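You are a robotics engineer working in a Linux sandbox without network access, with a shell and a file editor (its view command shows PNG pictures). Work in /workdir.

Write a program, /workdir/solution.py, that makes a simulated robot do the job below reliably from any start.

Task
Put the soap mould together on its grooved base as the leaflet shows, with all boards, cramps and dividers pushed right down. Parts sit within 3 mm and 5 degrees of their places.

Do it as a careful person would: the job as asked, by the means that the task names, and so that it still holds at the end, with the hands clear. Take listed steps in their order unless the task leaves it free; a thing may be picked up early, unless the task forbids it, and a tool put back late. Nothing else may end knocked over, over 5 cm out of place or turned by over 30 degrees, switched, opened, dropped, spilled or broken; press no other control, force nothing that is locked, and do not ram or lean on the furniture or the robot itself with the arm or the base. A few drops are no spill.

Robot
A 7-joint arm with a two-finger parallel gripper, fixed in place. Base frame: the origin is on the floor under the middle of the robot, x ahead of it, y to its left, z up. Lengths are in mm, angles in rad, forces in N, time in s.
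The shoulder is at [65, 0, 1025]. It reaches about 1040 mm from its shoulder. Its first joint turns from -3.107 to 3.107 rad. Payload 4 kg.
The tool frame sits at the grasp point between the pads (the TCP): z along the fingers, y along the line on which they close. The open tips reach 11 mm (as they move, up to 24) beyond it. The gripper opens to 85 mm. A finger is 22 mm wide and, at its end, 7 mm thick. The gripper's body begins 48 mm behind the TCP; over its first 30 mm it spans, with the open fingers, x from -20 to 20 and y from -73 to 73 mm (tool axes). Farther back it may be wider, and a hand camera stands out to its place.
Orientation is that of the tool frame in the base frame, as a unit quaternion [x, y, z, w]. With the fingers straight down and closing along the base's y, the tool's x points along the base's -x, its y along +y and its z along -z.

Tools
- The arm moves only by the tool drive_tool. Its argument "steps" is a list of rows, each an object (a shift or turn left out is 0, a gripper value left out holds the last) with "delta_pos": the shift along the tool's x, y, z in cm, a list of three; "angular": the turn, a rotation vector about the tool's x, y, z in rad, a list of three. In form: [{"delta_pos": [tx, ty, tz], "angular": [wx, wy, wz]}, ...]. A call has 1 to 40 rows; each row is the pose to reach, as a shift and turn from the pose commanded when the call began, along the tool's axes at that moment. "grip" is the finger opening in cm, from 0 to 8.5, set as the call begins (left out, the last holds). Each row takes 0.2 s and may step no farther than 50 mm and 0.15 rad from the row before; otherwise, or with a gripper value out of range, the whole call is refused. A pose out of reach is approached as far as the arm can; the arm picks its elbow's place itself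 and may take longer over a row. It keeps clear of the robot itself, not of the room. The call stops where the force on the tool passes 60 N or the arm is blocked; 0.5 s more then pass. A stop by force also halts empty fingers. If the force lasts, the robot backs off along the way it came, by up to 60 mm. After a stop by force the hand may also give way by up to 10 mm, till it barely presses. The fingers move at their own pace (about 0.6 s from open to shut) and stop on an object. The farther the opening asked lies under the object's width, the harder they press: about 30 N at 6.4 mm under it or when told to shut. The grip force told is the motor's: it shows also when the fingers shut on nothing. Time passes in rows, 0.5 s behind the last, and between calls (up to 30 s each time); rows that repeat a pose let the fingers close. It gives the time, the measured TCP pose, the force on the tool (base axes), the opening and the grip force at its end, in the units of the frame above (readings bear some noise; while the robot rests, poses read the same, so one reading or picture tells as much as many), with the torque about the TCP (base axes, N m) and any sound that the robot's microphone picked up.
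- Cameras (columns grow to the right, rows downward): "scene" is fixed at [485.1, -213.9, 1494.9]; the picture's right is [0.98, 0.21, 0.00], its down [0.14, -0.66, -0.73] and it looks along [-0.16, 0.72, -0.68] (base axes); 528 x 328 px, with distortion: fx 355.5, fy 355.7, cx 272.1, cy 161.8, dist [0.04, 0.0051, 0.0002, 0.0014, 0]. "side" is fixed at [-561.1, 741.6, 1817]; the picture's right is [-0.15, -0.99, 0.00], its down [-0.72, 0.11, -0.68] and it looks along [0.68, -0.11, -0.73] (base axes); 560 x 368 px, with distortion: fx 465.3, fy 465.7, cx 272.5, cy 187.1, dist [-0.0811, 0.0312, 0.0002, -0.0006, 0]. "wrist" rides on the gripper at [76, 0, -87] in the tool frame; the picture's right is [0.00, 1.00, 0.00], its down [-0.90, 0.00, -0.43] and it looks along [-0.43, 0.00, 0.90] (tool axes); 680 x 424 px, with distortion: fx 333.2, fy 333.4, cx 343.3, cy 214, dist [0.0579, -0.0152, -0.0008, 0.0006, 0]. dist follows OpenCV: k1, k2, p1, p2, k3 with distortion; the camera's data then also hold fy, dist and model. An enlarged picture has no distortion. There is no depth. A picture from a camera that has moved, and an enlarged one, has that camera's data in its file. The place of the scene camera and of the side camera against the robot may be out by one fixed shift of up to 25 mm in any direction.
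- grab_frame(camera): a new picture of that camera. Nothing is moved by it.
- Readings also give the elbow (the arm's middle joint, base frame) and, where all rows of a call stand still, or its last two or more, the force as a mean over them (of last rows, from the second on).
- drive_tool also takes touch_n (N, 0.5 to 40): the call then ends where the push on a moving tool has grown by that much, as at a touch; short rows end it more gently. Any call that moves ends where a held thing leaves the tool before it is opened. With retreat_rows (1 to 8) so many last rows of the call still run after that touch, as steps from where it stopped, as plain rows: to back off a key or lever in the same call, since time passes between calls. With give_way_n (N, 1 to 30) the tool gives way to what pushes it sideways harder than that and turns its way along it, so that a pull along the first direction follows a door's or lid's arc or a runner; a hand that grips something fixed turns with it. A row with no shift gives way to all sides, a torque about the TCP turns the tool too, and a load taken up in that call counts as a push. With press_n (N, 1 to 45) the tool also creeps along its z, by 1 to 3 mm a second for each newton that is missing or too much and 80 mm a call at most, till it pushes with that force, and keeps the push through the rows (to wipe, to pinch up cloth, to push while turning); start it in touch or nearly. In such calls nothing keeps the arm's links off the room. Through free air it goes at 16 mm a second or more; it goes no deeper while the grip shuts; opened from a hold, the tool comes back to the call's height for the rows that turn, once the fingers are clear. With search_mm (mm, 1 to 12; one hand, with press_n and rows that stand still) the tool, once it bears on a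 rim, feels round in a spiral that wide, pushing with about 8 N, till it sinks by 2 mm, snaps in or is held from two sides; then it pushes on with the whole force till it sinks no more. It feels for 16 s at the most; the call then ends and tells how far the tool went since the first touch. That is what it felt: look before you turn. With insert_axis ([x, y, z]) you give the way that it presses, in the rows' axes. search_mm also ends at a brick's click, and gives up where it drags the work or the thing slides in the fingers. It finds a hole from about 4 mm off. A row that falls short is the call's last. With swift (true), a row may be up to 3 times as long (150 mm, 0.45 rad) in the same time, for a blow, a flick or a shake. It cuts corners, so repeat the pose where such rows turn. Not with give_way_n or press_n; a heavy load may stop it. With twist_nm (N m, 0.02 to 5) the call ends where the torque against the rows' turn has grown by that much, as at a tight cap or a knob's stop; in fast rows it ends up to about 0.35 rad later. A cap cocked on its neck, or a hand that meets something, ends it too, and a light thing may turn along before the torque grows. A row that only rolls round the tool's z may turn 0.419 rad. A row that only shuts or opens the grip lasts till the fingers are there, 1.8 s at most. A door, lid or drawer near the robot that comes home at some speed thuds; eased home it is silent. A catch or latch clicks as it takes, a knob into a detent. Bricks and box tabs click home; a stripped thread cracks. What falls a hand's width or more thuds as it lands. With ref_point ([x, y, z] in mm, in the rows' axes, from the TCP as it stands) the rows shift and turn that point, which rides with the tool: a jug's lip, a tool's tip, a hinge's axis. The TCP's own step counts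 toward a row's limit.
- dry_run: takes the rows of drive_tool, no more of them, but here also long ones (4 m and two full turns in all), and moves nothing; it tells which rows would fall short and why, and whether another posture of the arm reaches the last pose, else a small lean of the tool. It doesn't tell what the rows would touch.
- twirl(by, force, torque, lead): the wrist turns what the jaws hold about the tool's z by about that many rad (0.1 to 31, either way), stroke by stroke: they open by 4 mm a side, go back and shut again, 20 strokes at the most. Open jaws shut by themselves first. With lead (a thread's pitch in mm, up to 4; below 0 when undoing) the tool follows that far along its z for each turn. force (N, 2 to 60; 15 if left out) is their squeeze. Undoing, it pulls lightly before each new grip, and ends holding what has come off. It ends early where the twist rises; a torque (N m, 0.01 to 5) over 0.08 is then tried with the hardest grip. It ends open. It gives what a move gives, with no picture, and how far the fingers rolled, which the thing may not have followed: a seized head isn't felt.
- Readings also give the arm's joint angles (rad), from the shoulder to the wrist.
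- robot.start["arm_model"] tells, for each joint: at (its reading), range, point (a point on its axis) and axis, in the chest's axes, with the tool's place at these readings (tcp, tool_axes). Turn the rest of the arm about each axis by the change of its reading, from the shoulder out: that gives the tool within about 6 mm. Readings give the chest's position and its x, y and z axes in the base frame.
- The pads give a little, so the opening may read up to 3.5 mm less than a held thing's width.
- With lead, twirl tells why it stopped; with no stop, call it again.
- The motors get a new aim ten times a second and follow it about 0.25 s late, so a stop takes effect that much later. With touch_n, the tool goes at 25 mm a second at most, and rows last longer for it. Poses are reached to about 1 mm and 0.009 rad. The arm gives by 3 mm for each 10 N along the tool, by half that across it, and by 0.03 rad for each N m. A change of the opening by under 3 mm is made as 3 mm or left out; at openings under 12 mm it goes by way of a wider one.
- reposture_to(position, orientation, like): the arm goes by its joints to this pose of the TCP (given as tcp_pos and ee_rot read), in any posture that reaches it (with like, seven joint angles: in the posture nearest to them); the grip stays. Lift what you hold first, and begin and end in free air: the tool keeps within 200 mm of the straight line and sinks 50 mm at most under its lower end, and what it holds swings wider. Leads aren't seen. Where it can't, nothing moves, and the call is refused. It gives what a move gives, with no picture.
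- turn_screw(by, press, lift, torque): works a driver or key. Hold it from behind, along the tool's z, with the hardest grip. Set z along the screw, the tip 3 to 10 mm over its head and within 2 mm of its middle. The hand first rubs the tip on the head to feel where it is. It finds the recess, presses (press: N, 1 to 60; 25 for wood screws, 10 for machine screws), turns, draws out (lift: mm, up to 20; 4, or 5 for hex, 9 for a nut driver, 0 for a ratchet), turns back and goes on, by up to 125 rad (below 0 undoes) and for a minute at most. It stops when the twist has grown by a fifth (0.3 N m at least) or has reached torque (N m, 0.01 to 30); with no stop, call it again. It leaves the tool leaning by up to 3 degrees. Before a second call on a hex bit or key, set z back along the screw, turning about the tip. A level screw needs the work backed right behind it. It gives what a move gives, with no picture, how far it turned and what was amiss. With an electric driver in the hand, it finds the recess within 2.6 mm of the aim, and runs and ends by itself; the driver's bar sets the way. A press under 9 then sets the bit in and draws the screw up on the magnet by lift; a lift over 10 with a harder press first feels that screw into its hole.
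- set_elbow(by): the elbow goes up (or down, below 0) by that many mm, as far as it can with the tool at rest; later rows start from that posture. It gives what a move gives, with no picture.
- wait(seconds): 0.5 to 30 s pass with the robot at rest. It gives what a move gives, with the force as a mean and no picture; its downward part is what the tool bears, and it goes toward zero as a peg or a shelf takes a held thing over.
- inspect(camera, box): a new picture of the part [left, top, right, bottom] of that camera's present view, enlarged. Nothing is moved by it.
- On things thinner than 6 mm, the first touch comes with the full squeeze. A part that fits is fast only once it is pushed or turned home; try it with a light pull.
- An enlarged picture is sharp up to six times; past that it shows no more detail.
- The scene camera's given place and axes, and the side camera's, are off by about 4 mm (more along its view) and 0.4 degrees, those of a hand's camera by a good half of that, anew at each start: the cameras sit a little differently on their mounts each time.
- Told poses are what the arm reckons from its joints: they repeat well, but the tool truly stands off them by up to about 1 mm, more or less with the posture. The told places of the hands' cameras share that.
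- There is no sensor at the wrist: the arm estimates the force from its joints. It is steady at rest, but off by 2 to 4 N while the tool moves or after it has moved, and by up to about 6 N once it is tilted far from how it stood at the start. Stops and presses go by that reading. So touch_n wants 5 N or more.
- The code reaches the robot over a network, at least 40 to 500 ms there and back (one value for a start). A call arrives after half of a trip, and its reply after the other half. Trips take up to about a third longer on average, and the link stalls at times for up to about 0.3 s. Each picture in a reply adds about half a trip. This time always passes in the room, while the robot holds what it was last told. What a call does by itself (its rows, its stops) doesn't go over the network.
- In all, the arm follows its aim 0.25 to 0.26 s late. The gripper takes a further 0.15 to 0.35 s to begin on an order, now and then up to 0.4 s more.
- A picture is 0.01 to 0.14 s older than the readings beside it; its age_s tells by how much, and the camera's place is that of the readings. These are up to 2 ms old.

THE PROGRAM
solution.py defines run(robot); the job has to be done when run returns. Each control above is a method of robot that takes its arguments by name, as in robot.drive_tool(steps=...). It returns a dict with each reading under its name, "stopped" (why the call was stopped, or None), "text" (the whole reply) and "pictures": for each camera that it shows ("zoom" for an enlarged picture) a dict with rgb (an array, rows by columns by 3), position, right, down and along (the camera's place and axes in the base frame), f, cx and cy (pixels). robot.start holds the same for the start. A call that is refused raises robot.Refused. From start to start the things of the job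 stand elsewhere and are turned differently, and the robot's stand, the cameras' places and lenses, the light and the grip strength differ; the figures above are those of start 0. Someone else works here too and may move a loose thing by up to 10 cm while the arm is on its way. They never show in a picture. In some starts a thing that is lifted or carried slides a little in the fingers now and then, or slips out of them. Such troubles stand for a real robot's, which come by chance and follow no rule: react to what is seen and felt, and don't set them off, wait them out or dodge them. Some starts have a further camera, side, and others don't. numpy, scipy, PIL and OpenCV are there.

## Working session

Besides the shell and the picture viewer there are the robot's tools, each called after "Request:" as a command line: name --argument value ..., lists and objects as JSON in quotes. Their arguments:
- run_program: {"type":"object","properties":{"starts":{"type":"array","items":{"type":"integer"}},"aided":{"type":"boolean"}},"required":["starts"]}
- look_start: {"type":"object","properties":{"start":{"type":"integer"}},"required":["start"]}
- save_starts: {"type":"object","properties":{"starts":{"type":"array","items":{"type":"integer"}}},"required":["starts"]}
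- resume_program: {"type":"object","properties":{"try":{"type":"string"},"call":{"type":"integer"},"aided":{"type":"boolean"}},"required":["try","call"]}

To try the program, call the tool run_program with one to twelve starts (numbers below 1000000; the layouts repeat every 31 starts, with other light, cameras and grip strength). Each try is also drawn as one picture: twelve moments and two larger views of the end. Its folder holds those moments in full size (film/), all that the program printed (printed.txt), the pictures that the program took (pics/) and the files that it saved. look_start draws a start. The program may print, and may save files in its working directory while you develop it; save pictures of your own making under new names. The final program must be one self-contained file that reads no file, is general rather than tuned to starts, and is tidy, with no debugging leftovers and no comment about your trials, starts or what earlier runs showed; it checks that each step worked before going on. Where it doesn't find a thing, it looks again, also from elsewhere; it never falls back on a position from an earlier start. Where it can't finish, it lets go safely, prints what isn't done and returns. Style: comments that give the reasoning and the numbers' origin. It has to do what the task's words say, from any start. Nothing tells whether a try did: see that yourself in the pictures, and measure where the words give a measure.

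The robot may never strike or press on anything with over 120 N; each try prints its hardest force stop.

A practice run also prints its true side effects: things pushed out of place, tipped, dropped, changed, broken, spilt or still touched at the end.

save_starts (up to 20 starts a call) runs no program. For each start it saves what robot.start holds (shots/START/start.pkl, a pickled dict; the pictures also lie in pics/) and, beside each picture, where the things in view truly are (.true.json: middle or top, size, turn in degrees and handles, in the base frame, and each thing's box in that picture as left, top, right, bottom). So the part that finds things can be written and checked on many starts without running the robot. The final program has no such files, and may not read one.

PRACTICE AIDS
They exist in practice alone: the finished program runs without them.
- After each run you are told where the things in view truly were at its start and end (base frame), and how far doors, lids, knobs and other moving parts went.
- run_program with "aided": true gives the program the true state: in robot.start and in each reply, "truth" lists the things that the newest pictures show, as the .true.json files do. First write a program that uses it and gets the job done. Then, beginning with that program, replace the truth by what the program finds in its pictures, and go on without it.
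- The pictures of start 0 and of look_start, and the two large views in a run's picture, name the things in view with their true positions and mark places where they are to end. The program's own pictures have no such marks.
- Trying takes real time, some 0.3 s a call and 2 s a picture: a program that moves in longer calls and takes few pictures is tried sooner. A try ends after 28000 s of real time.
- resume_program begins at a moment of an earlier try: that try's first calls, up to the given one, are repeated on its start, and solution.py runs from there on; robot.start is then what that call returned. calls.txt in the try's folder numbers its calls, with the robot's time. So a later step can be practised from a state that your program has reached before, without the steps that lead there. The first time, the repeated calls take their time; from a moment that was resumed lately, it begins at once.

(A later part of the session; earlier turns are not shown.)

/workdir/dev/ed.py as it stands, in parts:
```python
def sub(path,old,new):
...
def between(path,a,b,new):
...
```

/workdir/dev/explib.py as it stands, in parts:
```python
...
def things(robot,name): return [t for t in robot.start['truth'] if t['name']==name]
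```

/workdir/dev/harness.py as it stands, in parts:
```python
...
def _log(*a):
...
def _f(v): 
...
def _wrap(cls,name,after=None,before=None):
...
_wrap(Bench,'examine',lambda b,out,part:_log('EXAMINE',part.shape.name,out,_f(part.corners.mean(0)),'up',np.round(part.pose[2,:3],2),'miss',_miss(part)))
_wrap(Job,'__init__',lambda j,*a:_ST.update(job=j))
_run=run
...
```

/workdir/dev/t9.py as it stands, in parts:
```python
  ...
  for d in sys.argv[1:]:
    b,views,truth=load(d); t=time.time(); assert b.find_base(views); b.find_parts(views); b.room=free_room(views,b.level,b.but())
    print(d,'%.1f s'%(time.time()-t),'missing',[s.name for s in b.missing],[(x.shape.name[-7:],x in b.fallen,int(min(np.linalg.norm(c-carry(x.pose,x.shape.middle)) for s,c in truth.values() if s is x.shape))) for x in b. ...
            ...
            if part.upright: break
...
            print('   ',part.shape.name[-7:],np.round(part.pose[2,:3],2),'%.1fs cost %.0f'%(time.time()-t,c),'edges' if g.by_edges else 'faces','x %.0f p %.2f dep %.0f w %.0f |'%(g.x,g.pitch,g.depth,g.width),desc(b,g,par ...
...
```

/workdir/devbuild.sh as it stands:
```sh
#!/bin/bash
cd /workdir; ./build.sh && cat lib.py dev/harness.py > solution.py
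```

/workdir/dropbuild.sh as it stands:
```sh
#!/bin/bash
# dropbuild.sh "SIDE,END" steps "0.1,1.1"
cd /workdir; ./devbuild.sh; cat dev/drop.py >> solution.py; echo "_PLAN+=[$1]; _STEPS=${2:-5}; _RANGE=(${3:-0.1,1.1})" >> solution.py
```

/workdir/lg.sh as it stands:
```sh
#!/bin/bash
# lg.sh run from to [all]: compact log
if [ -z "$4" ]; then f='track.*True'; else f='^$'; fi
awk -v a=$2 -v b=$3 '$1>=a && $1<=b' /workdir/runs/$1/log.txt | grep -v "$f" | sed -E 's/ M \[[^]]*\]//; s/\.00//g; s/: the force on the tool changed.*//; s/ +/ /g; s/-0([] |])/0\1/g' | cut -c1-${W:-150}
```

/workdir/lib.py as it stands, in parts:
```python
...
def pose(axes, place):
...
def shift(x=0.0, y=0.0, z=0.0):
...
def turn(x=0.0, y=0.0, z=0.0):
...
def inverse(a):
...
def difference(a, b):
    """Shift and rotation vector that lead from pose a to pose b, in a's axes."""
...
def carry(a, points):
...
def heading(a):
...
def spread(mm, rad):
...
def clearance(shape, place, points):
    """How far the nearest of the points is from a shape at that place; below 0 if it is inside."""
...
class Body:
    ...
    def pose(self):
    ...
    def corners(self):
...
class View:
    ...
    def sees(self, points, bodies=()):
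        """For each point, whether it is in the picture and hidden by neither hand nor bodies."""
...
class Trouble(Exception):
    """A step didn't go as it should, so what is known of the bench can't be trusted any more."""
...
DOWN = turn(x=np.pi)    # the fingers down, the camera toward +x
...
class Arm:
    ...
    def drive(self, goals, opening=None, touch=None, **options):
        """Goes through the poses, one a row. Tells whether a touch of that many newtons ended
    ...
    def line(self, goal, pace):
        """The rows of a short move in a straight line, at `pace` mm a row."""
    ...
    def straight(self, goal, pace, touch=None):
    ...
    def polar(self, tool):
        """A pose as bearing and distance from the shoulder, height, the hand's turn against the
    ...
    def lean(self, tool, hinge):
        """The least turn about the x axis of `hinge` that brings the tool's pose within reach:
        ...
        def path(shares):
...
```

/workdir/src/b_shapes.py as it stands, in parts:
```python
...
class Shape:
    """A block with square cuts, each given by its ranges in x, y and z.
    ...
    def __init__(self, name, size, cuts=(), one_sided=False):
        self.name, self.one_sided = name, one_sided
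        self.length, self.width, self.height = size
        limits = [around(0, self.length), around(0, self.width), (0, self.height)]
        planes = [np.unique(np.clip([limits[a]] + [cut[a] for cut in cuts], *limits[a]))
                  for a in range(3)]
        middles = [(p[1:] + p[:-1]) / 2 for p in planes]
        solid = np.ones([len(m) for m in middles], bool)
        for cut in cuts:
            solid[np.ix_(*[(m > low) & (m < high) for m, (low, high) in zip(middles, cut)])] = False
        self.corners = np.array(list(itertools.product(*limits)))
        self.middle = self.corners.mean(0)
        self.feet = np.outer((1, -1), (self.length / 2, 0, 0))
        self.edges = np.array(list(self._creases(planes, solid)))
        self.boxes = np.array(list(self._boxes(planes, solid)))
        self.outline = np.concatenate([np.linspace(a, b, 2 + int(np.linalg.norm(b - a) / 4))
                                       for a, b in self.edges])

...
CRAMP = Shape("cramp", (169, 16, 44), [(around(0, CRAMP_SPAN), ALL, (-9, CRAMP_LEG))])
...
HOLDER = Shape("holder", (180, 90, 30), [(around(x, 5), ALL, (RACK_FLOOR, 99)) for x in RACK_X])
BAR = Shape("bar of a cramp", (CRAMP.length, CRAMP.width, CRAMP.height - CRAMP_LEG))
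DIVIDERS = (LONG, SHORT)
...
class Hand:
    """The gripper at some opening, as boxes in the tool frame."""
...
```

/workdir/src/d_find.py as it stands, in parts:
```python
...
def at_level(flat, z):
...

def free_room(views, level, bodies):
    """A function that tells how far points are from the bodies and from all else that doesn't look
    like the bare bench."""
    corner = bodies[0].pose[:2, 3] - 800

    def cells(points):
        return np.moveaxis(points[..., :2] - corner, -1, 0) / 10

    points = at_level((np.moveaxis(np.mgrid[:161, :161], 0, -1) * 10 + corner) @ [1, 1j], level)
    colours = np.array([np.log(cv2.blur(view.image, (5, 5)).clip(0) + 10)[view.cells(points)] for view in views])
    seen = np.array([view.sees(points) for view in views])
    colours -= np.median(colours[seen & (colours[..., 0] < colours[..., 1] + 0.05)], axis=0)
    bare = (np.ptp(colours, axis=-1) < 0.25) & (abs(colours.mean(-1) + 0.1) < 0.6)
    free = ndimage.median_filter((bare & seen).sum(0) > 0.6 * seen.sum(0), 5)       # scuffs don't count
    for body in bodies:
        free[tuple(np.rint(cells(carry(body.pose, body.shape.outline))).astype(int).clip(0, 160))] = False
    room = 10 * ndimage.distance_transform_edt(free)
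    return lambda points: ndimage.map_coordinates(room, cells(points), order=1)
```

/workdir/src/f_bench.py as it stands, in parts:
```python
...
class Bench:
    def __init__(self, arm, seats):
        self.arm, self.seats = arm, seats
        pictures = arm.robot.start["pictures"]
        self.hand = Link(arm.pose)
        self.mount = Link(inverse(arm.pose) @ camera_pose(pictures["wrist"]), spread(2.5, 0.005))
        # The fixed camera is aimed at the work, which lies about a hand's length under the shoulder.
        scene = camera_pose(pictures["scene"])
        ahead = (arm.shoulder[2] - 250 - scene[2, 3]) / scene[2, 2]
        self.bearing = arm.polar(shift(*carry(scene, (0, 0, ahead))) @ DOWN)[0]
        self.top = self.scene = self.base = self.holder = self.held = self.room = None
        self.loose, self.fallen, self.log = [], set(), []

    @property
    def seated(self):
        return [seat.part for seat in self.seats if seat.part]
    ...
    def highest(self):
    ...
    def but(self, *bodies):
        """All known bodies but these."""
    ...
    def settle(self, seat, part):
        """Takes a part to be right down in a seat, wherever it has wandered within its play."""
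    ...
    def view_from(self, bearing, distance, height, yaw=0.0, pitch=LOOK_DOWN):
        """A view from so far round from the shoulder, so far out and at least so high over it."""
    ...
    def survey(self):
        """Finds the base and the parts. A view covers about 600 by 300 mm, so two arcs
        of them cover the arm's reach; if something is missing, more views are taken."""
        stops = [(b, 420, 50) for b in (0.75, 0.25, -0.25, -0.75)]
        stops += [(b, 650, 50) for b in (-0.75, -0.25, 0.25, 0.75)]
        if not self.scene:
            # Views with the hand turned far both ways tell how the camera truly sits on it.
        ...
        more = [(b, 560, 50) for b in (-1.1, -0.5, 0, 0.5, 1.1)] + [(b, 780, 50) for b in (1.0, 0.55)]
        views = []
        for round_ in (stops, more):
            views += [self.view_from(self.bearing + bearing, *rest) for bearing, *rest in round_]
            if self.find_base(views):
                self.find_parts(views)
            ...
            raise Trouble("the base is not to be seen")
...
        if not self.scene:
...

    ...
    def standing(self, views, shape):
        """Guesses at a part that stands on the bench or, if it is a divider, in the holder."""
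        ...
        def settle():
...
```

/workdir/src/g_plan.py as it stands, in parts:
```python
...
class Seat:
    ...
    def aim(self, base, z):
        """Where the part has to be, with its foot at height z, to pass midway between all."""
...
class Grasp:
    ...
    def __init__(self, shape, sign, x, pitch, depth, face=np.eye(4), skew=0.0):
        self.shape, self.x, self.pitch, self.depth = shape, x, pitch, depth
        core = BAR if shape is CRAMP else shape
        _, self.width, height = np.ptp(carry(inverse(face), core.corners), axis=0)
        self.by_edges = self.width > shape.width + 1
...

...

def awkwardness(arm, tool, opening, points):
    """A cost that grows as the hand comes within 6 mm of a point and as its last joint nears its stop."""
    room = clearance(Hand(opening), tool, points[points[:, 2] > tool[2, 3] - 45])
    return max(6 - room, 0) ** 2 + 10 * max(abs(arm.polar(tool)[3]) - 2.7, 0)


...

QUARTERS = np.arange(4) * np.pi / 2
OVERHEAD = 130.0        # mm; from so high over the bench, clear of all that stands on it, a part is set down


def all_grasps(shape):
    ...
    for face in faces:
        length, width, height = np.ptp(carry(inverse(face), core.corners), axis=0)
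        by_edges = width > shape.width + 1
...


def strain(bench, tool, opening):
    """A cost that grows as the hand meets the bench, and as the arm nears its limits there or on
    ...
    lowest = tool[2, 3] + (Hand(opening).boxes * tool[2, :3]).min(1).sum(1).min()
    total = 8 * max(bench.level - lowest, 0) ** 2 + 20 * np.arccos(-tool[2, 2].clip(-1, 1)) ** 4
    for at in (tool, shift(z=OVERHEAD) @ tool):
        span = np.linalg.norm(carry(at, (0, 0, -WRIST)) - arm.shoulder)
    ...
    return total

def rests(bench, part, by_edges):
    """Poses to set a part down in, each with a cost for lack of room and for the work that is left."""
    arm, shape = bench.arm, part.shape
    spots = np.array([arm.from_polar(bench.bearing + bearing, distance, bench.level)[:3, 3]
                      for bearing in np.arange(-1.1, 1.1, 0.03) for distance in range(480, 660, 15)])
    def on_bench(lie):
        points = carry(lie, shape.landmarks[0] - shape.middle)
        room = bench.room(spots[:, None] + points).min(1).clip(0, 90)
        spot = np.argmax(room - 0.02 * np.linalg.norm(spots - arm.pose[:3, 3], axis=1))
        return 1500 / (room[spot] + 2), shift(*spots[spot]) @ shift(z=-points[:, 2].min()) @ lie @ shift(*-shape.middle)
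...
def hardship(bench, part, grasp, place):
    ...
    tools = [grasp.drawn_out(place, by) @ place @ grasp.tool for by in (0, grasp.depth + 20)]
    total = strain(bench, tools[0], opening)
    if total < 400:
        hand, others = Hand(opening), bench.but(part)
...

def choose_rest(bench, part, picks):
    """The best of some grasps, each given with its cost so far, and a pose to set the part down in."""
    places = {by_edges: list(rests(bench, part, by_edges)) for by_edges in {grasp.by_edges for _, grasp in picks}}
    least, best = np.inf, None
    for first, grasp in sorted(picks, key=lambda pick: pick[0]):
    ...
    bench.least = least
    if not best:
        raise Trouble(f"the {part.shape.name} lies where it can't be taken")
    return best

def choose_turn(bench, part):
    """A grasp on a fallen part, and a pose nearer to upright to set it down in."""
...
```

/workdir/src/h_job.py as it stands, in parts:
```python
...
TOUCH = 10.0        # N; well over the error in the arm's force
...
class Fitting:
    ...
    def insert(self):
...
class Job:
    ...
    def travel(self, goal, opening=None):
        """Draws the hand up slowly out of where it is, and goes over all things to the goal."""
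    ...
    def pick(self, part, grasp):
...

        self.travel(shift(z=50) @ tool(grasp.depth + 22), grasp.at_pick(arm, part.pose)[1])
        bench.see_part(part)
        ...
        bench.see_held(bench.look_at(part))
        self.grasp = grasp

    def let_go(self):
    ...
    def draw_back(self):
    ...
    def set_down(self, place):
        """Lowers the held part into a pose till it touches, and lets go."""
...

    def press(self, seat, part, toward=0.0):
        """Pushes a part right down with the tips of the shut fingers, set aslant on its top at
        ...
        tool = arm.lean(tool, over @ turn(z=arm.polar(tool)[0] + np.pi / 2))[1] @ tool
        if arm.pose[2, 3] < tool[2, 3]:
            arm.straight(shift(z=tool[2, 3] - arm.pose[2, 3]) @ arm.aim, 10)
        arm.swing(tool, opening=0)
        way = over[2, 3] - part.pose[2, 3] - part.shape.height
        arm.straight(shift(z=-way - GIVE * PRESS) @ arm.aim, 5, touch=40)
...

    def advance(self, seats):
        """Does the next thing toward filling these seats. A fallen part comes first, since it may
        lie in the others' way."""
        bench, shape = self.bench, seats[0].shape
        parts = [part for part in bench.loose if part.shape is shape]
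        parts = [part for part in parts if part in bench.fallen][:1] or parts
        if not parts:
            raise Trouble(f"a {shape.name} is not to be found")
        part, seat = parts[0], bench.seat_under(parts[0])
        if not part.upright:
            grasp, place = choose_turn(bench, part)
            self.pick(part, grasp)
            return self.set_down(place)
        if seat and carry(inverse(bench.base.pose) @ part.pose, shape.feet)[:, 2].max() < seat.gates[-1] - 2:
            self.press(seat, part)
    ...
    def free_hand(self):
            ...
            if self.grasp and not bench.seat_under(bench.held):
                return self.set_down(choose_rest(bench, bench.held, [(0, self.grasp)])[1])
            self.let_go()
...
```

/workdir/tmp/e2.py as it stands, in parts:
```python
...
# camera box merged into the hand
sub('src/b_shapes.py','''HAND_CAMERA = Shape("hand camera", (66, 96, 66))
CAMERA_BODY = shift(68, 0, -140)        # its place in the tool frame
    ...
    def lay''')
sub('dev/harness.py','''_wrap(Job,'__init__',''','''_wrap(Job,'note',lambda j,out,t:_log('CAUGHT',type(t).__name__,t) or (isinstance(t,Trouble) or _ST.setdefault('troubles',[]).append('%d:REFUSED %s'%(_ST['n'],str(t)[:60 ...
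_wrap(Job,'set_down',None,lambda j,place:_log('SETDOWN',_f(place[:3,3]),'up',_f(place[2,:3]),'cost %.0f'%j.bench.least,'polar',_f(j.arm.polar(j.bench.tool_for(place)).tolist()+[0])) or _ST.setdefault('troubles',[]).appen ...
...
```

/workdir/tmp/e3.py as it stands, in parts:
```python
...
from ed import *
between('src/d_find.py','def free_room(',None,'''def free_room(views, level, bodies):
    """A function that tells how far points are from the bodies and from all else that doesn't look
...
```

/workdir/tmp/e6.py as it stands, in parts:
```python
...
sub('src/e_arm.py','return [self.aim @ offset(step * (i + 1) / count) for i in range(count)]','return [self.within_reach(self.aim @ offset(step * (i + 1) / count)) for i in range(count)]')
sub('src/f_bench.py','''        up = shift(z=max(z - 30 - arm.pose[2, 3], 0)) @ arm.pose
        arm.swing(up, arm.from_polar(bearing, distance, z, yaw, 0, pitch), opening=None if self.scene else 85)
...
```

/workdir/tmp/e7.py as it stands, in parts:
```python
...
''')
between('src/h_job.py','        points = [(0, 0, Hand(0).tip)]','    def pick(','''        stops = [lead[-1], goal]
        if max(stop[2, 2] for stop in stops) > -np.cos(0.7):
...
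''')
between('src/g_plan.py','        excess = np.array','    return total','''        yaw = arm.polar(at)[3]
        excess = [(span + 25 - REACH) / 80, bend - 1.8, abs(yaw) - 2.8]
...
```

Request:
run_program --starts '[2,5,6,21,9,12]' --aided true

```text
start 2: the program ran to its end; ended at 498 s after 307 calls; force stops 0; side effects: none; picture: runs/029_start2/film.png
truly, at the start (base frame, mm): grooved mould base middle [473.0, 441.0, 753.0], turned -39.0 degrees; long mould side middle [291.0, 584.0, 773.0], turned 50.0 degrees; short mould end middle [210.0, 741.0, 770.0], turned 40.0 degrees; dark wooden cramp middle [471.0, 235.0, 764.0], turned 64.0 degrees; long mould side middle [283.0, 661.0, 773.0], turned 49.0 degrees; short mould end middle [132.0, 637.0, 770.0], turned 121.0 degrees; dark wooden cramp middle [280.0, 387.0, 764.0], turned 15.0 degrees; long white divider middle [639.0, 201.0, 785.0], turned 53.0 degrees; short white divider middle [675.0, 174.0, 785.0], turned -37.0 degrees; short white divider middle [711.0, 147.0, 785.0], turned -37.0 degrees; short white divider middle [747.0, 120.0, 785.0], turned -37.0 degrees; divider holder middle [693.0, 160.0, 757.0], turned -37.0 degrees; leaflet middle [650.0, 589.0, 875.0], turned -46.0 degrees
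truly, at the end (base frame, mm): grooved mould base middle [473.0, 441.0, 753.0], turned -39.0 degrees; long mould side middle [512.0, 489.0, 788.0], turned 141.0 degrees; short mould end middle [568.0, 364.0, 792.0], turned 141.0 degrees; dark wooden cramp middle [471.0, 235.0, 764.0], turned 64.0 degrees; long mould side middle [434.0, 393.0, 788.0], turned -39.0 degrees; short mould end middle [377.0, 518.0, 792.0], turned -39.0 degrees; dark wooden cramp middle [254.0, 379.0, 750.0], turned -164.0 degrees; long white divider middle [639.0, 201.0, 785.0], turned 53.0 degrees; short white divider middle [675.0, 174.0, 785.0], turned -37.0 degrees; short white divider middle [711.0, 147.0, 785.0], turned -37.0 degrees; short white divider middle [747.0, 120.0, 785.0], turned -37.0 degrees; divider holder middle [693.0, 160.0, 757.0], turned -37.0 degrees; leaflet middle [650.0, 589.0, 875.0], turned -46.0 degrees
real 550 s ['39:DROP ng side 0.36', '91:down0', '118:down2', '247:DROP ort end 0.46']

start 5: the program ran to its end; ended at 354 s after 227 calls; force stops 0; side effects: none; picture: runs/029_start5/film.png
truly, at the start (base frame, mm): grooved mould base middle [531.0, 377.0, 748.0], turned -52.0 degrees; long mould side middle [395.0, 570.0, 768.0], turned 45.0 degrees; short mould end middle [105.0, 598.0, 765.0], turned -151.0 degrees; dark wooden cramp middle [450.0, 179.0, 759.0], turned 32.0 degrees; long mould side middle [360.0, 639.0, 768.0], turned 43.0 degrees; short mould end middle [202.0, 709.0, 765.0], turned -1.0 degrees; dark wooden cramp middle [322.0, 339.0, 759.0], turned 53.0 degrees; long white divider middle [696.0, 173.0, 780.0], turned 33.0 degrees; short white divider middle [720.0, 135.0, 780.0], turned -57.0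 degrees; short white divider middle [745.0, 97.0, 780.0], turned -57.0 degrees; short white divider middle [770.0, 60.0, 780.0], turned -57.0 degrees
truly, at the end (base frame, mm): grooved mould base middle [531.0, 377.0, 748.0], turned -52.0 degrees; long mould side middle [482.0, 338.0, 783.0], turned -51.0 degrees; short mould end middle [608.0, 280.0, 787.0], turned 128.0 degrees; dark wooden cramp middle [450.0, 179.0, 759.0], turned 32.0 degrees; long mould side middle [580.0, 415.0, 783.0], turned 129.0 degrees; short mould end middle [455.0, 472.0, 787.0], turned -52.0 degrees; dark wooden cramp middle [322.0, 339.0, 759.0], turned 53.0 degrees; long white divider middle [696.0, 173.0, 780.0], turned 33.0 degrees; short white divider middle [720.0, 135.0, 780.0], turned -57.0 degrees; short white divider middle [745.0, 97.0, 780.0], turned -57.0 degrees; short white divider middle [770.0, 60.0, 780.0], turned -57.0 degrees; divider holder middle [733.0, 116.0, 752.0], turned -57.0 degrees
real 370 s ['67:row 7: held thing left tool; commanded p', '174:DROP ort end 0.28']

start 6: the program ran to its end; ended at 793 s after 346 calls; force stops 0; side effects: none; picture: runs/029_start6/film.png
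truly, at the start (base frame, mm): grooved mould base middle [660.0, 180.0, 759.0], turned -87.0 degrees; long mould side middle [650.0, 414.0, 779.0], turned 9.0 degrees; short mould end middle [478.0, 542.0, 775.0], turned 158.0 degrees; dark wooden cramp middle [503.0, 173.0, 770.0], turned 2.0 degrees; long mould side middle [654.0, 468.0, 779.0], turned 7.0 degrees; short mould end middle [634.0, 628.0, 775.0], turned 111.0 degrees; dark wooden cramp middle [532.0, 277.0, 770.0], turned 5.0 degrees; long white divider middle [676.0, -59.0, 791.0], turned 20.0 degrees; short white divider middle [692.0, -101.0, 791.0], turned -70.0 degrees; short white divider middle [707.0, -143.0, 791.0], turned -70.0 degrees; short white divider middle [723.0, -185.0, 791.0], turned -70.0 degrees; divider holder middle [700.0, -122.0, 763.0], turned -70.0 degrees
truly, at the end (base frame, mm): grooved mould base middle [671.0, 188.0, 759.0], turned -87.0 degrees; long mould side middle [609.0, 184.0, 794.0], turned -87.0 degrees; short mould end middle [478.0, 542.0, 775.0], turned 158.0 degrees; dark wooden cramp middle [503.0, 173.0, 770.0], turned 2.0 degrees; long mould side middle [732.0, 431.0, 766.0], turned -47.0 degrees; short mould end middle [634.0, 628.0, 775.0], turned 111.0 degrees; dark wooden cramp middle [532.0, 277.0, 770.0], turned 5.0 degrees; long white divider middle [676.0, -59.0, 791.0], turned 20.0 degrees; short white divider middle [692.0, -101.0, 791.0], turned -70.0 degrees; short white divider middle [707.0, -143.0, 791.0], turned -70.0 degrees; short white divider middle [723.0, -185.0, 791.0], turned -70.0 degrees; leaflet middle [1005.0, 303.0, 880.0], turned -74.0 degrees; divider holder middle [700.0, -122.0, 763.0], turned -70.0 degrees
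real 668 s ['82:DROP ng side 0.53', '115:fingers met something beside long side', '149:fingers met something beside long side', '196:fingers met something beside long side', '230:fingers met something beside long side', '277:fingers met something beside long side', '311:fingers met something beside long side', '344:fingers met something beside long side']

start 21: the program ran to its end; ended at 462 s after 284 calls; force stops 0; side effects: none; picture: runs/029_start21/film.png
truly, at the start (base frame, mm): grooved mould base middle [520.0, 460.0, 755.0], turned 134.0 degrees; long mould side middle [289.0, 540.0, 775.0], turned 45.0 degrees; short mould end middle [158.0, 568.0, 771.0], turned 118.0 degrees; dark wooden cramp middle [389.0, 180.0, 766.0], turned 40.0 degrees; long mould side middle [285.0, 596.0, 775.0], turned 42.0 degrees; short mould end middle [302.0, 777.0, 771.0], turned -19.0 degrees; dark wooden cramp middle [345.0, 350.0, 766.0], turned 148.0 degrees; long white divider middle [640.0, 240.0, 787.0], turned 48.0 degrees; short white divider middle [673.0, 210.0, 787.0], turned -42.0 degrees; short white divider middle [707.0, 180.0, 787.0], turned -42.0 degrees; short white divider middle [740.0, 150.0, 787.0], turned -42.0 degrees; divider holder middle [690.0, 195.0, 759.0], turned -42.0 degrees
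truly, at the end (base frame, mm): grooved mould base middle [520.0, 460.0, 755.0], turned 134.0 degrees; long mould side middle [564.0, 504.0, 790.0], turned 134.0 degrees; short mould end middle [605.0, 372.0, 793.0], turned 135.0 degrees; dark wooden cramp middle [389.0, 180.0, 766.0], turned 40.0 degrees; long mould side middle [476.0, 417.0, 790.0], turned -46.0 degrees; short mould end middle [435.0, 548.0, 793.0], turned -45.0 degrees; dark wooden cramp middle [345.0, 350.0, 766.0], turned 148.0 degrees; long white divider middle [640.0, 240.0, 787.0], turned 48.0 degrees; short white divider middle [673.0, 210.0, 787.0], turned -42.0 degrees; short white divider middle [707.0, 180.0, 787.0], turned -42.0 degrees; short white divider middle [740.0, 150.0, 787.0], turned -42.0 degrees; divider holder middle [690.0, 195.0, 759.0], turned -42.0 degrees; leaflet middle [759.0, 540.0, 876.0], turned -54.0 degrees
real 468 s ['40:DROP ng side 0.32', '164:DROP ort end 0.35', '202:down0', '229:down2']

start 9: the program ran to its end; ended at 883 s after 325 calls; force stops 0; side effects: mould side0 on the floor; mould side1 on the floor; picture: runs/029_start9/film.png
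truly, at the start (base frame, mm): grooved mould base middle [476.0, 524.0, 750.0], turned -47.0 degrees; long mould side middle [277.0, 660.0, 770.0], turned 35.0 degrees; short mould end middle [219.0, 831.0, 767.0], turned -147.0 degrees; dark wooden cramp middle [349.0, 332.0, 761.0], turned 39.0 degrees; long mould side middle [240.0, 708.0, 770.0], turned 38.0 degrees; short mould end middle [89.0, 716.0, 767.0], turned 143.0 degrees; dark wooden cramp middle [339.0, 439.0, 761.0], turned 47.0 degrees; long white divider middle [591.0, 259.0, 782.0], turned 21.0 degrees; short white divider middle [608.0, 217.0, 782.0], turned -69.0 degrees; short white divider middle [624.0, 175.0, 782.0], turned -69.0 degrees; short white divider middle [640.0, 133.0, 782.0], turned -69.0 degrees; divider holder middle [616.0, 196.0, 754.0], turned -69.0 degrees
truly, at the end (base frame, mm): grooved mould base middle [476.0, 524.0, 750.0], turned -47.0 degrees; long mould side middle [973.0, -22.0, 6.0], turned 56.0 degrees; short mould end middle [210.0, 844.0, 767.0], turned -146.0 degrees; dark wooden cramp middle [349.0, 332.0, 761.0], turned 39.0 degrees; long mould side middle [1225.0, 108.0, 6.0], turned -122.0 degrees; short mould end middle [89.0, 716.0, 767.0], turned 143.0 degrees; dark wooden cramp middle [339.0, 439.0, 761.0], turned 47.0 degrees; long white divider middle [591.0, 259.0, 782.0], turned 21.0 degrees; short white divider middle [608.0, 217.0, 782.0], turned -69.0 degrees; short white divider middle [624.0, 175.0, 782.0], turned -69.0 degrees; short white divider middle [640.0, 133.0, 782.0], turned -69.0 degrees
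real 845 s ['40:DROP ng side 0.40', '85:down0', '112:down0', '130:long side is no longer where it was', '164:a long side is not to be found', '195:a long side is not to be found', '227:a long side is not to be found', '259:a long side is not to be found', '291:a long side is not to be found', '323:a long side is not to be found']

start 12: the program ran to its end; ended at 312 s after 250 calls; force stops 0; side effects: none; picture: runs/029_start12/film.png
truly, at the start (base frame, mm): grooved mould base middle [469.0, 463.0, 756.0], turned -46.0 degrees; long mould side middle [349.0, 649.0, 776.0], turned 43.0 degrees; short mould end middle [320.0, 388.0, 773.0], turned -114.0 degrees; dark wooden cramp middle [416.0, 260.0, 767.0], turned 67.0 degrees; long mould side middle [254.0, 619.0, 776.0], turned 40.0 degrees; short mould end middle [316.0, 753.0, 773.0], turned 151.0 degrees; dark wooden cramp middle [235.0, 378.0, 767.0], turned 34.0 degrees; long white divider middle [572.0, 189.0, 788.0], turned 61.0 degrees; short white divider middle [611.0, 167.0, 788.0], turned -29.0 degrees; short white divider middle [651.0, 145.0, 788.0], turned -29.0 degrees; short white divider middle [690.0, 123.0, 788.0], turned -29.0 degrees
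truly, at the end (base frame, mm): grooved mould base middle [469.0, 463.0, 756.0], turned -46.0 degrees; long mould side middle [424.0, 420.0, 791.0], turned -46.0 degrees; short mould end middle [554.0, 374.0, 795.0], turned 134.0 degrees; dark wooden cramp middle [416.0, 260.0, 767.0], turned 67.0 degrees; long mould side middle [514.0, 506.0, 791.0], turned 134.0 degrees; short mould end middle [385.0, 552.0, 795.0], turned -46.0 degrees; dark wooden cramp middle [235.0, 378.0, 767.0], turned 34.0 degrees; long white divider middle [572.0, 189.0, 788.0], turned 61.0 degrees; short white divider middle [611.0, 167.0, 788.0], turned -29.0 degrees; short white divider middle [651.0, 145.0, 788.0], turned -29.0 degrees; short white divider middle [690.0, 123.0, 788.0], turned -29.0 degrees; divider holder middle [631.0, 156.0, 760.0], turned -29.0 degrees; leaflet middle [732.0, 590.0, 878.0], turned -51.0 degrees
real 344 s ['66:DROP ng side 0.65', '151:DROP ort end 0.61']
```

```bash
cd /workdir && W=150 ./lg.sh 029_start9 60 131 | grep -v truth-est | grep -v "x4 {'grip" | cut -c1-150; grep -E "PICK|SETDOWN|EXAMINE" runs/029_start6/log.txt | cut -c1-150 | sed -n 3,6p; cat > dev/film.py <<'EOF'
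import sys,cv2,numpy as np
ims=[cv2.imread('runs/%s/film.png'%d)[:int(sys.argv[1])] for d in sys.argv[2:]]
cv2.imwrite('tmp/a.png',np.vstack(ims))
EOF
python3 dev/film.py 400 029_start9 029_start6
```

```text
 62 148.5 drive [-37.03 222.11 -17.66|-157 0 330]x9 F [0.0 1.1 -0.9] w 0.0 
 65 148.5 EXAMINE long side True [310.7 666.2 760.4] up [ 0.06 -0.98 -0.2 ] miss [ 0.28414971 -0.24164334 0.55620102]
 66 153.3 drive [-38.03 -314.70 -18.14|214 0 -449]x11 F [-1.1 -1.0 -0.1] w 0.0 
 69 157.0 drive [-35.98 224.22 -16.91|-149 0 313]x9 F [-1.3 -1.2 1.3] w 0.0 
 72 157.0 EXAMINE long side True [222.8 731.4 745.6] up [ 0. -1. -0.01] miss [ 0.2170238 -0.42436903 0.36971911]
 72 157.0 SURVEY level 738.3 mount [-2.33 1.53 4.27|2 6 2] [('base', [476.0, 524.0, 738.0], -47), ('long divider', [592.0, 259.0, 746.0], 21), ('cramp
 72 157.0 PICK long side [324.1 639.0 766.5] x 0.0 pitch 0.78 depth 110000000000004 roll 0
 73 161.4 drive [12.91 0 -27.08|0 0 0]x6 F [-1.4 -0.6 0.3] w 0.0 
 74 168.2 drive [-44.35 -62.01 142.53|-584 304 465]x27 {'grip': 7.3} F [-0.9 0.5 1.2] w 73.2 
 77 171.1 drive [-36.73 -8.87 53.11|5 0 4]x5 F [1.2 -0.4 1.1] w 73.2 
 80 174.4 drive [-0.67 0.12 26.68|5 0 2]x7 {'touch_n': 10.0} F [-0.2 -2.1 0.6] w 73.2 
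 85 177.6 SETDOWN [722.5 47.8 901.3] up [-1.0 0.0 0.0] cost 110 polar [0.1 631.7 914.5 2.5 -0.0 -0.8 0.0]
 86 187.6 drive [160.23 741.69 -20.83|913 -368 -1747]x39 F [-0.2 -0.9 -2.1] w 62.1 
 87 191.3 drive [-25.64 -29.93 -0.55|-45 -792 -99]x14 F [2.6 -0.3 0.7] w 62.1 
 90 193.4 drive [1.39 0 -3.18|-5 32 5]x1 F [2.0 -0.9 -1.9] w 62.1 
 93 195.6 drive [0.04 -0.02 0.08|1 -1 -1]x1 F [1.7 -0.6 -1.5] w 62.1 
 94 201.4 drive [84.04 -1.02 88.43|0 0 0]x25 {'touch_n': 10.0} F [1.5 -0.5 -1.8] w 62.1 
 95 204.0 drive [27.56 -0.34 28.99|0 0 0]x27 {'touch_n': 6} F [2.4 -0.9 0.1] w 62.1 stopped in row 8
 97 206.4 let go, up [-1. 03 -01] low 0.4
 98 208.4 drive [0 0 -45|0 0 0]x6 F [1.3 -0.8 -0.2] w 74.5 
 98 208.4 PICK long side [240.8 705.1 745.9] x 200000000000018 pitch 0.78 depth 110000000000004 roll 0
 99 211.8 drive [-124.99 1.57 -130.54|0 0 0]x10 F [2.4 -2.1 -0.2] w 74.5 
 100 220.5 drive [551.89 271.18 -525.15|207 867 1991]x39 {'grip': 7.3} F [-1.1 -0.5 0.5] w 74.5 
 101 223.9 drive [-150.13 -1.35 239.91|-2 224 0]x13 {'grip': 7.3} F [0.9 1.0 1.2] w 74.5 
 104 226.9 drive [-34.23 -0.50 60.24|4 -4 4]x5 F [0.8 -0.1 -2.2] w 74.5 
 107 230.2 drive [0.52 0.12 26.52|0 0 0]x7 {'touch_n': 10.0} F [1.1 0.0 -0.2] w 74.5 
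 112 233.3 SETDOWN [722.5 47.8 901.3] up [-1.0 0.0 0.0] cost 110 polar [0.1 631.0 895.9 2.5 0.0 -0.8 0.0]
 113 243.4 drive [427.56 579.67 -283.09|124 -272 -1258]x39 F [0.4 -0.7 -1.5] w 62.1 
 114 249.9 drive [-311.70 -146.49 156.77|228 -686 -814]x27 F [0.9 -1.9 0.2] w 62.1 thud, thud
 116 249.9 track long side held False 0.25/8 0.21/2 [0 0 0|0 0 0] 
 117 252.6 drive [0.75 -1.99 -5.61|-1 249 1]x4 F [0.7 -2.6 -2.3] w 62.1 
 120 254.8 drive [-0.26 0.14 -0.97|-7 72 4]x1 F [0.9 -2.6 -2.1] w 62.1 
 121 260.6 drive [55.60 -1.02 108.59|0 0 0]x25 {'touch_n': 10.0} F [2.1 -1.7 0.5] w 62.1 
 122 266.9 drive [18.23 -0.33 35.60|0 0 0]x27 {'touch_n': 6} F [1.8 -2.7 0.3] w 62.1 stopped in row 27
 124 269.4 let go, up [-1. -01 -0. ] low -25.7
 125 271.5 drive [0 0 -45|0 0 0]x6 F [0.6 -2.8 0.1] w 74.5 thud
 125 271.5 PICK long side [723.2 47.5 901.9] x -60.0 pitch 0.78 depth 28 roll 0
 126 275.6 drive [-98.49 1.65 -192.06|0 0 0]x11 F [1.8 -2.3 0.6] w 74.5 
 127 282.7 drive [-24.86 -48.72 12.33|625 89 2925]x31 {'grip': 2.5} F [0.6 -1.2 0.9] w 25.7 
 128 289.6 drive [3.57 33.71 99.76|624 -592 1665]x30 {'grip': 2.5} F [-1.7 1.3 -0.9] w 25.7 
 130 289.6 track long side False 0.10/35 0.03/7 [0 0 0|0 0 0] top[0.84 -0.82 0.08|0 0 -1]
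 130 289.6 TROUBLE the long side is no longer where it was
 130 289.6 CAUGHT Trouble the long side is no longer where it was
 131 292.7 drive [0 0 -45|0 0 0]x6 F [-0.4 -0.1 0.6] w 25.7 
 107  243.2 EXAMINE long side True [724.8 425.4 765.0] up [ 0.   -0.93 -0.38] miss [ 0.17344958 -0.36285844  0.04363945]
 107  243.2 PICK long side [702.9 406.8 776.6] x 40.000000000000014 pitch -0.40 depth 12 roll 0.00
 141  317.6 EXAMINE long side True [725.1 425.3 765.5] up [-0.   -0.92 -0.38] miss [-0.10452766 -0.26551104 -0.49406099]
 141  317.6 PICK long side [703.3 406.7 777.4] x 80.0 pitch -0.40 depth 12 roll 0.00
```

View /workdir/tmp/a.png

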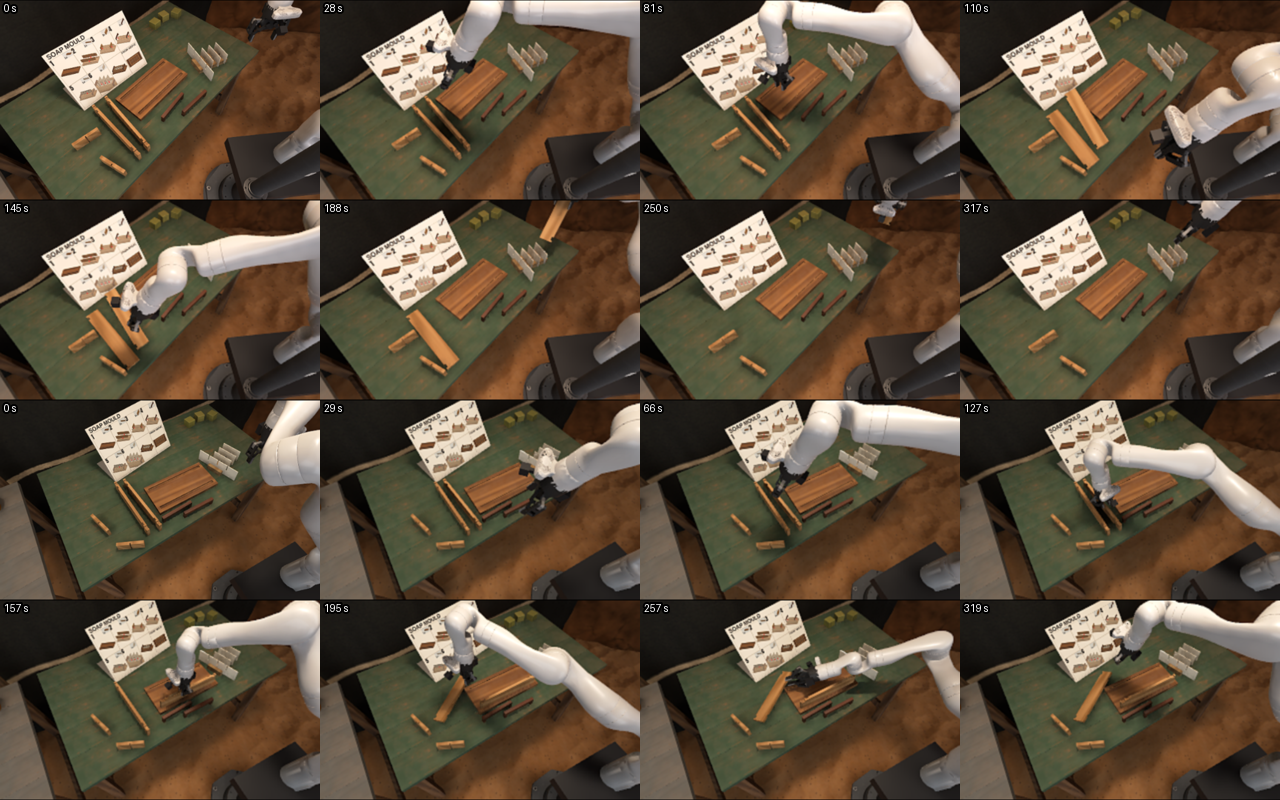

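```bash
cd /workdir && cat > tmp/e8.py <<'EOF'
import sys; sys.path.insert(0,'dev')
from ed import *
between('src/d_find.py','def free_room(',None,'''class Ground:
    """A map, in cells of 10 mm round the base, of where the bench is bare but for the known bodies."""

    def __init__(self, views, level, bodies):
        self.corner = bodies[0].pose[:2, 3] - 800
        points = at_level((np.moveaxis(np.mgrid[:161, :161], 0, -1) * 10 + self.corner) @ [1, 1j], level)
        colours = np.array([np.log(cv2.blur(view.image, (5, 5)).clip(0) + 10)[view.cells(points)] for view in views])
        seen = np.array([view.sees(points, bodies) for view in views])
        colours -= np.median(colours[seen & (colours[..., 0] < colours[..., 1] + 0.05)], axis=0)
        plain = (np.ptp(colours, axis=-1) < 0.25) & (abs(colours.mean(-1) + 0.1) < 0.6)
        bare = ((plain & seen).sum(0) >= 0.6 * seen.sum(0)) & np.any([view.sees(points) for view in views], 0)
        self.bare = ndimage.median_filter(bare, 5)      # scuffs don't count

    def cells(self, points):
        return np.moveaxis(points[..., :2] - self.corner, -1, 0) / 10

    def room(self, bodies):
        """A function that tells how far points are from these bodies and from all unknown things."""
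        free = self.bare.copy()
        for body in bodies:
            hull = cv2.convexHull(np.rint(self.cells(body.corners)[::-1].T).astype(np.int32))
            free &= cv2.fillConvexPoly(np.zeros(free.shape, np.uint8), hull, 1) == 0
        room = 10 * ndimage.distance_transform_edt(free)
        return lambda points: ndimage.map_coordinates(room, self.cells(points), order=1)


''')
sub('src/f_bench.py','self.room = free_room(views, self.level, self.but())','self.ground = Ground(views, self.level, self.but())')
sub('src/f_bench.py','self.held = self.room = None','self.held = self.ground = None')
sub('src/f_bench.py','''self.loose, self.fallen, self.log = [], set(), []
''','''self.loose, self.fallen, self.log = [], set(), []
        self.failed = []        # poses of the tool at which a grasp came to nothing
        self.surveys = itertools.count()
''')
sub('src/f_bench.py','''        views = []
        for round_ in (stops, more):
            views += [self.view_from(self.bearing + bearing, *rest)''','''        views, middle = [], self.bearing + 0.2 * np.sin(2.4 * next(self.surveys))      # each time from elsewhere
        for round_ in (stops, more):
            views += [self.view_from(middle + bearing, *rest)''')
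sub('src/g_plan.py','''    arm, shape = bench.arm, part.shape
    spots =''','''    arm, shape, room_at = bench.arm, part.shape, bench.ground.room(bench.but(part))
    spots =''')
sub('src/g_plan.py','bench.room(spots','room_at(spots')
sub('src/g_plan.py','np.linalg.norm(spots - arm.pose[:3, 3], axis=1)','np.linalg.norm(spots - bench.base.pose[:3, 3], axis=1)')
sub('src/g_plan.py','''    total = 8 * max(bench.level - lowest, 0) ** 2 + 20 * np.arccos(-tool[2, 2].clip(-1, 1)) ** 4
''','''    total = 8 * max(bench.level - lowest, 0) ** 2 + 50 * np.arccos(-tool[2, 2].clip(-1, 1)) ** 8
''')
sub('src/g_plan.py','< 220]','< 330]')
sub('src/g_plan.py','''    total = strain(bench, tools[0], opening)
    if total < 400:''','''    total = strain(bench, tools[0], opening) + repetition(bench, tools[0])
    if total < HOPELESS:''')
sub('src/g_plan.py','''def awkwardness(''','''def repetition(bench, tool):
    """A cost for trying a grasp again much as it has failed before."""
    return sum(150 * np.exp(-np.square(difference(tool, failed) / spread(25, 0.3)).sum()) for failed in bench.failed)


def awkwardness(''')
sub('src/g_plan.py','''awkwardness(arm, tool, opening, points)

    def put_costs''','''awkwardness(arm, tool, opening, points) + repetition(bench, tool) / 8

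    def put_costs''')
sub('src/g_plan.py','''QUARTERS = np.arange(4) * np.pi / 2
''','''QUARTERS = np.arange(4) * np.pi / 2
HOPELESS = 400          # a cost; a plain turn comes to about 100, a move that is out of reach to over 400
''')
sub('src/g_plan.py','least, best = np.inf, None','least, best = limit, None')
sub('src/g_plan.py','def choose_rest(bench, part, picks):','def choose_rest(bench, part, picks, limit=HOPELESS):')
sub('src/g_plan.py','''    if not best:
        raise Trouble(f"the {part.shape.name} lies where it can't be taken")
''','')
s=open('/workdir/src/g_plan.py').read().rstrip()+'''


def choose_drag(bench, part):
    """A straight way along the bench, past all other things, that brings a part into the open
    and to about 600 mm from the shoulder, where the hand can lean most freely."""
    others = bench.but(part)
    room_at, points = bench.ground.room(others), carry(part.pose, part.shape.outline[::3])
    rated = []
    for angle in np.arange(24) * np.pi / 12:
        for way in np.outer(np.arange(10, 330, 10), (np.cos(angle), np.sin(angle), 0)):
            if min(clearance(body.shape, body.pose, points + way) for body in others) < -2.5:
                break
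            off = abs(np.linalg.norm((points.mean(0) + way - bench.arm.shoulder)[:2]) - 600)
            if np.linalg.norm(way) > 25:
                rated.append((min(room_at(points + way).min(), 40) - off ** 2 / 300 - np.linalg.norm(way) / 20, way))
    if not rated:
        raise Trouble(f"the {part.shape.name} lies where it can't be taken")
    return max(rated, key=lambda entry: entry[0])[1]


'''
open('/workdir/src/g_plan.py','w').write(s)
sub('src/h_job.py','''        self.travel(shift(z=50) @ tool(''','''        bench.failed.append(tool(0))
        self.travel(shift(z=50) @ tool(''')
sub('src/h_job.py','''        self.grasp = grasp
''','''        bench.failed.pop()
        self.grasp = grasp
''')
between('src/h_job.py','    def press(self','        if arm.pose[2, 3] < tool','''    def pointing(self, point, yaw):
        """The tool's pose with the tips of the shut fingers at a point."""
        tool = shift(*point) @ turn(z=yaw) @ DOWN @ shift(z=-Hand(0).tip)
        return self.arm.lean(tool, shift(*point) @ turn(z=self.arm.polar(tool)[0] + np.pi / 2))[1] @ tool

    def drag(self, part, way):
        """Sets the shut fingers on a lying part, over its middle so that it doesn't tip, and draws
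        it along: their rubber holds it better than the bench does."""
        arm = self.arm
        middle = carry(part.pose, (0, 0, part.shape.height - part.shape.core.height / 2))
        tool = self.pointing(middle + (0, 0, 45), arm.polar(shift(*middle) @ DOWN)[0])
        self.travel(tool, 0)
        if arm.straight(shift(z=-60) @ arm.aim, 2, touch=6):
            arm.drive(arm.line(shift(*way) @ arm.aim, 8), press_n=TOUCH, insert_axis=(-arm.aim[2, :3]).tolist())
        self.draw_back()

    def press(self, seat, part, toward=0.0):
        """Pushes a part right down with the tips of the shut fingers, set aslant on its top at
        some share of the way from its middle toward its end."""
        arm, over = self.arm, carry(part.pose, (toward * part.shape.length / 2, 0, part.shape.height + 12))
        self.bench.settle(seat, part)
        tool = self.pointing(over, heading(arm.pose) - 0.5 * np.sign(arm.joints[6]))
''')
sub('src/h_job.py','way = over[2, 3] - part','way = over[2] - part')
sub('src/h_job.py','''            grasp, place = choose_turn(bench, part)
            self.pick(part, grasp)
            return self.set_down(place)
''','''            return self.turn_up(part)
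''')
sub('src/h_job.py','''    def advance(self''','''    def turn_up(self, part):
        """Brings a fallen part a step nearer to standing."""
        if plan := choose_turn(self.bench, part):
            self.pick(part, plan[0])
            self.set_down(plan[1])
        else:
            self.drag(part, choose_drag(self.bench, part))
            self.bench.survey()

    def advance(self''')
between('src/h_job.py','''        """Does the next thing toward''','        if not parts:','''        """Does the next thing toward filling these seats. A fallen part comes first, since it may
        lie in the others' way, and of several the highest."""
        bench, shape = self.bench, seats[0].shape
        parts = [part for part in bench.loose if part.shape is shape]
        if fallen := bench.fallen.intersection(parts):
            parts = [max(fallen, key=lambda part: part.corners[:, 2].mean())]
''')
sub('src/h_job.py','[(0, self.grasp)])[1]','[(0, self.grasp)], np.inf)[1]')
sub('src/b_shapes.py','''BAR = Shape("bar''','''CRAMP.core = Shape("bar''')
sub('src/b_shapes.py','''        self.name, self.one_sided = name, one_sided
''','''        self.name, self.one_sided = name, one_sided
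        self.core = self        # the block, from the top down, that fingers can hold
''')
sub('src/g_plan.py','''        core = BAR if shape is CRAMP else shape
        _, self.width''','''        core = shape.core
        _, self.width''')
sub('src/g_plan.py','''    core = BAR if shape is CRAMP else shape
    faces''','''    faces''')
sub('src/g_plan.py','''        length, width, height = np.ptp(carry(inverse(face), core.corners), axis=0)''','''        length, width, height = np.ptp(carry(inverse(face), shape.core.corners), axis=0)''')
sub('dev/harness.py','''_wrap(Job,'__init__',''','''_wrap(Job,'drag',None,lambda j,part,way:_log('DRAG',_f(part.corners.mean(0)),_f(way)) or _ST.setdefault('troubles',[]).append('%d:drag'%_ST['n']))
_wrap(Job,'__init__',''')
EOF
python3 tmp/e8.py; ./build.sh; sed -i 's/b.room=free_room/b.ground=Ground/; s/t=time.time(); g,place=choose_turn(b,part); c=b.least/t=time.time(); plan=choose_turn(b,part); c=b.least\n            if not plan: print("drag",part.corners.mean(0),choose_drag(b,part),time.time()-t); break\n            g,place=plan/' dev/t9.py; python3 dev/t9.py 026_start{4,6}; grep -n "" runs/029_start6/calls.txt | sed -n 80,86p | cut -c1-100
```

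```text
026_start4 9.5 s missing [] [('ort end', True, 1), ('ort end', True, 1), ('cramp', True, 0)]
drag [ 23.10865847 778.87583387 751.5435538 ] [  46.58742812 -173.86664873    0.        ] 0.4441568851470947
026_start6 8.3 s missing [] [('ng side', True, 1)]
    ng side [-0.12 -0.99 -0.08] 0.5s cost 117 edges x 0 p -0.78 dep 11 w 62 | d 689 yaw -2.5 tilt -0.09 -0.90 strain 22 | d 621 yaw 1.0 tilt -0.00 0.79 strain 8
    ng side [ 1. -0. -0.] 0.9s cost 65 faces x 0 p 0.78 dep 12 w 14 | d 616 yaw -0.6 tilt -0.00 0.78 strain 7 | d 472 yaw 2.3 tilt 0.00 -0.79 strain 8
80:80 191.2 s drive_tool
81:81 192.8 s drive_tool
82:82 194.9 s drive_tool
83:83 197.3 s drive_tool
84:84 199.2 s drive_tool
85:85 203.3 s drive_tool
86:86 203.8 s grab_frame
```

```bash
cd /workdir && ./dropbuild.sh "" 1
```

```text
(no output)
```

Request:
resume_program --try "029_start6" --call 83 --aided true

```text
start 6: the program ran to its end; ended at 556 s after 176 calls; force stops 0; side effects: none; picture: runs/030_start6/film.png
truly, at the start (base frame, mm): grooved mould base middle [660.0, 180.0, 759.0], turned -87.0 degrees; long mould side middle [650.0, 414.0, 779.0], turned 9.0 degrees; short mould end middle [478.0, 542.0, 775.0], turned 158.0 degrees; dark wooden cramp middle [503.0, 173.0, 770.0], turned 2.0 degrees; long mould side middle [654.0, 468.0, 779.0], turned 7.0 degrees; short mould end middle [634.0, 628.0, 775.0], turned 111.0 degrees; dark wooden cramp middle [532.0, 277.0, 770.0], turned 5.0 degrees; long white divider middle [676.0, -59.0, 791.0], turned 20.0 degrees; short white divider middle [692.0, -101.0, 791.0], turned -70.0 degrees; short white divider middle [707.0, -143.0, 791.0], turned -70.0 degrees; short white divider middle [723.0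, -185.0, 791.0], turned -70.0 degrees; divider holder middle [700.0, -122.0, 763.0], turned -70.0 degrees
truly, at the end (base frame, mm): grooved mould base middle [650.0, 114.0, 759.0], turned -88.0 degrees; long mould side middle [588.0, 112.0, 794.0], turned -88.0 degrees; short mould end middle [478.0, 542.0, 775.0], turned 158.0 degrees; dark wooden cramp middle [503.0, 173.0, 770.0], turned 2.0 degrees; long mould side middle [711.0, 116.0, 794.0], turned 92.0 degrees; short mould end middle [634.0, 628.0, 775.0], turned 111.0 degrees; dark wooden cramp middle [532.0, 277.0, 770.0], turned 5.0 degrees; long white divider middle [677.0, -100.0, 791.0], turned 17.0 degrees; short white divider middle [691.0, -143.0, 791.0], turned -73.0 degrees; short white divider middle [704.0, -186.0, 791.0], turned -73.0 degrees; short white divider middle [718.0, -229.0, 791.0], turned -73.0 degrees; divider holder middle [696.0, -163.0, 763.0], turned -73.0 degrees
real 298 s ['46:drag', '88:down0', '115:down2']
```

Request:
resume_program --try "029_start9" --call 41 --aided true

```text
start 9: the program ran to its end; ended at 509 s after 218 calls; force stops 0; side effects: none; picture: runs/031_start9/film.png
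truly, at the start (base frame, mm): grooved mould base middle [476.0, 524.0, 750.0], turned -47.0 degrees; long mould side middle [277.0, 660.0, 770.0], turned 35.0 degrees; short mould end middle [219.0, 831.0, 767.0], turned -147.0 degrees; dark wooden cramp middle [349.0, 332.0, 761.0], turned 39.0 degrees; long mould side middle [240.0, 708.0, 770.0], turned 38.0 degrees; short mould end middle [89.0, 716.0, 767.0], turned 143.0 degrees; dark wooden cramp middle [339.0, 439.0, 761.0], turned 47.0 degrees; long white divider middle [591.0, 259.0, 782.0], turned 21.0 degrees; short white divider middle [608.0, 217.0, 782.0], turned -69.0 degrees; short white divider middle [624.0, 175.0, 782.0], turned -69.0 degrees; short white divider middle [640.0, 133.0, 782.0], turned -69.0 degrees; divider holder middle [616.0, 196.0, 754.0], turned -69.0 degrees
truly, at the end (base frame, mm): grooved mould base middle [476.0, 524.0, 750.0], turned -47.0 degrees; long mould side middle [431.0, 481.0, 785.0], turned -47.0 degrees; short mould end middle [210.0, 844.0, 767.0], turned -146.0 degrees; dark wooden cramp middle [349.0, 332.0, 761.0], turned 39.0 degrees; long mould side middle [521.0, 566.0, 785.0], turned 133.0 degrees; short mould end middle [89.0, 716.0, 767.0], turned 143.0 degrees; dark wooden cramp middle [339.0, 439.0, 761.0], turned 47.0 degrees; long white divider middle [591.0, 259.0, 782.0], turned 21.0 degrees; short white divider middle [608.0, 217.0, 782.0], turned -69.0 degrees; short white divider middle [624.0, 175.0, 782.0], turned -69.0 degrees; short white divider middle [640.0, 133.0, 782.0], turned -69.0 degrees; divider holder middle [616.0, 196.0, 754.0], turned -69.0 degrees
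real 376 s ['54:down0', '81:down2', '134:down0', '160:down2']
```

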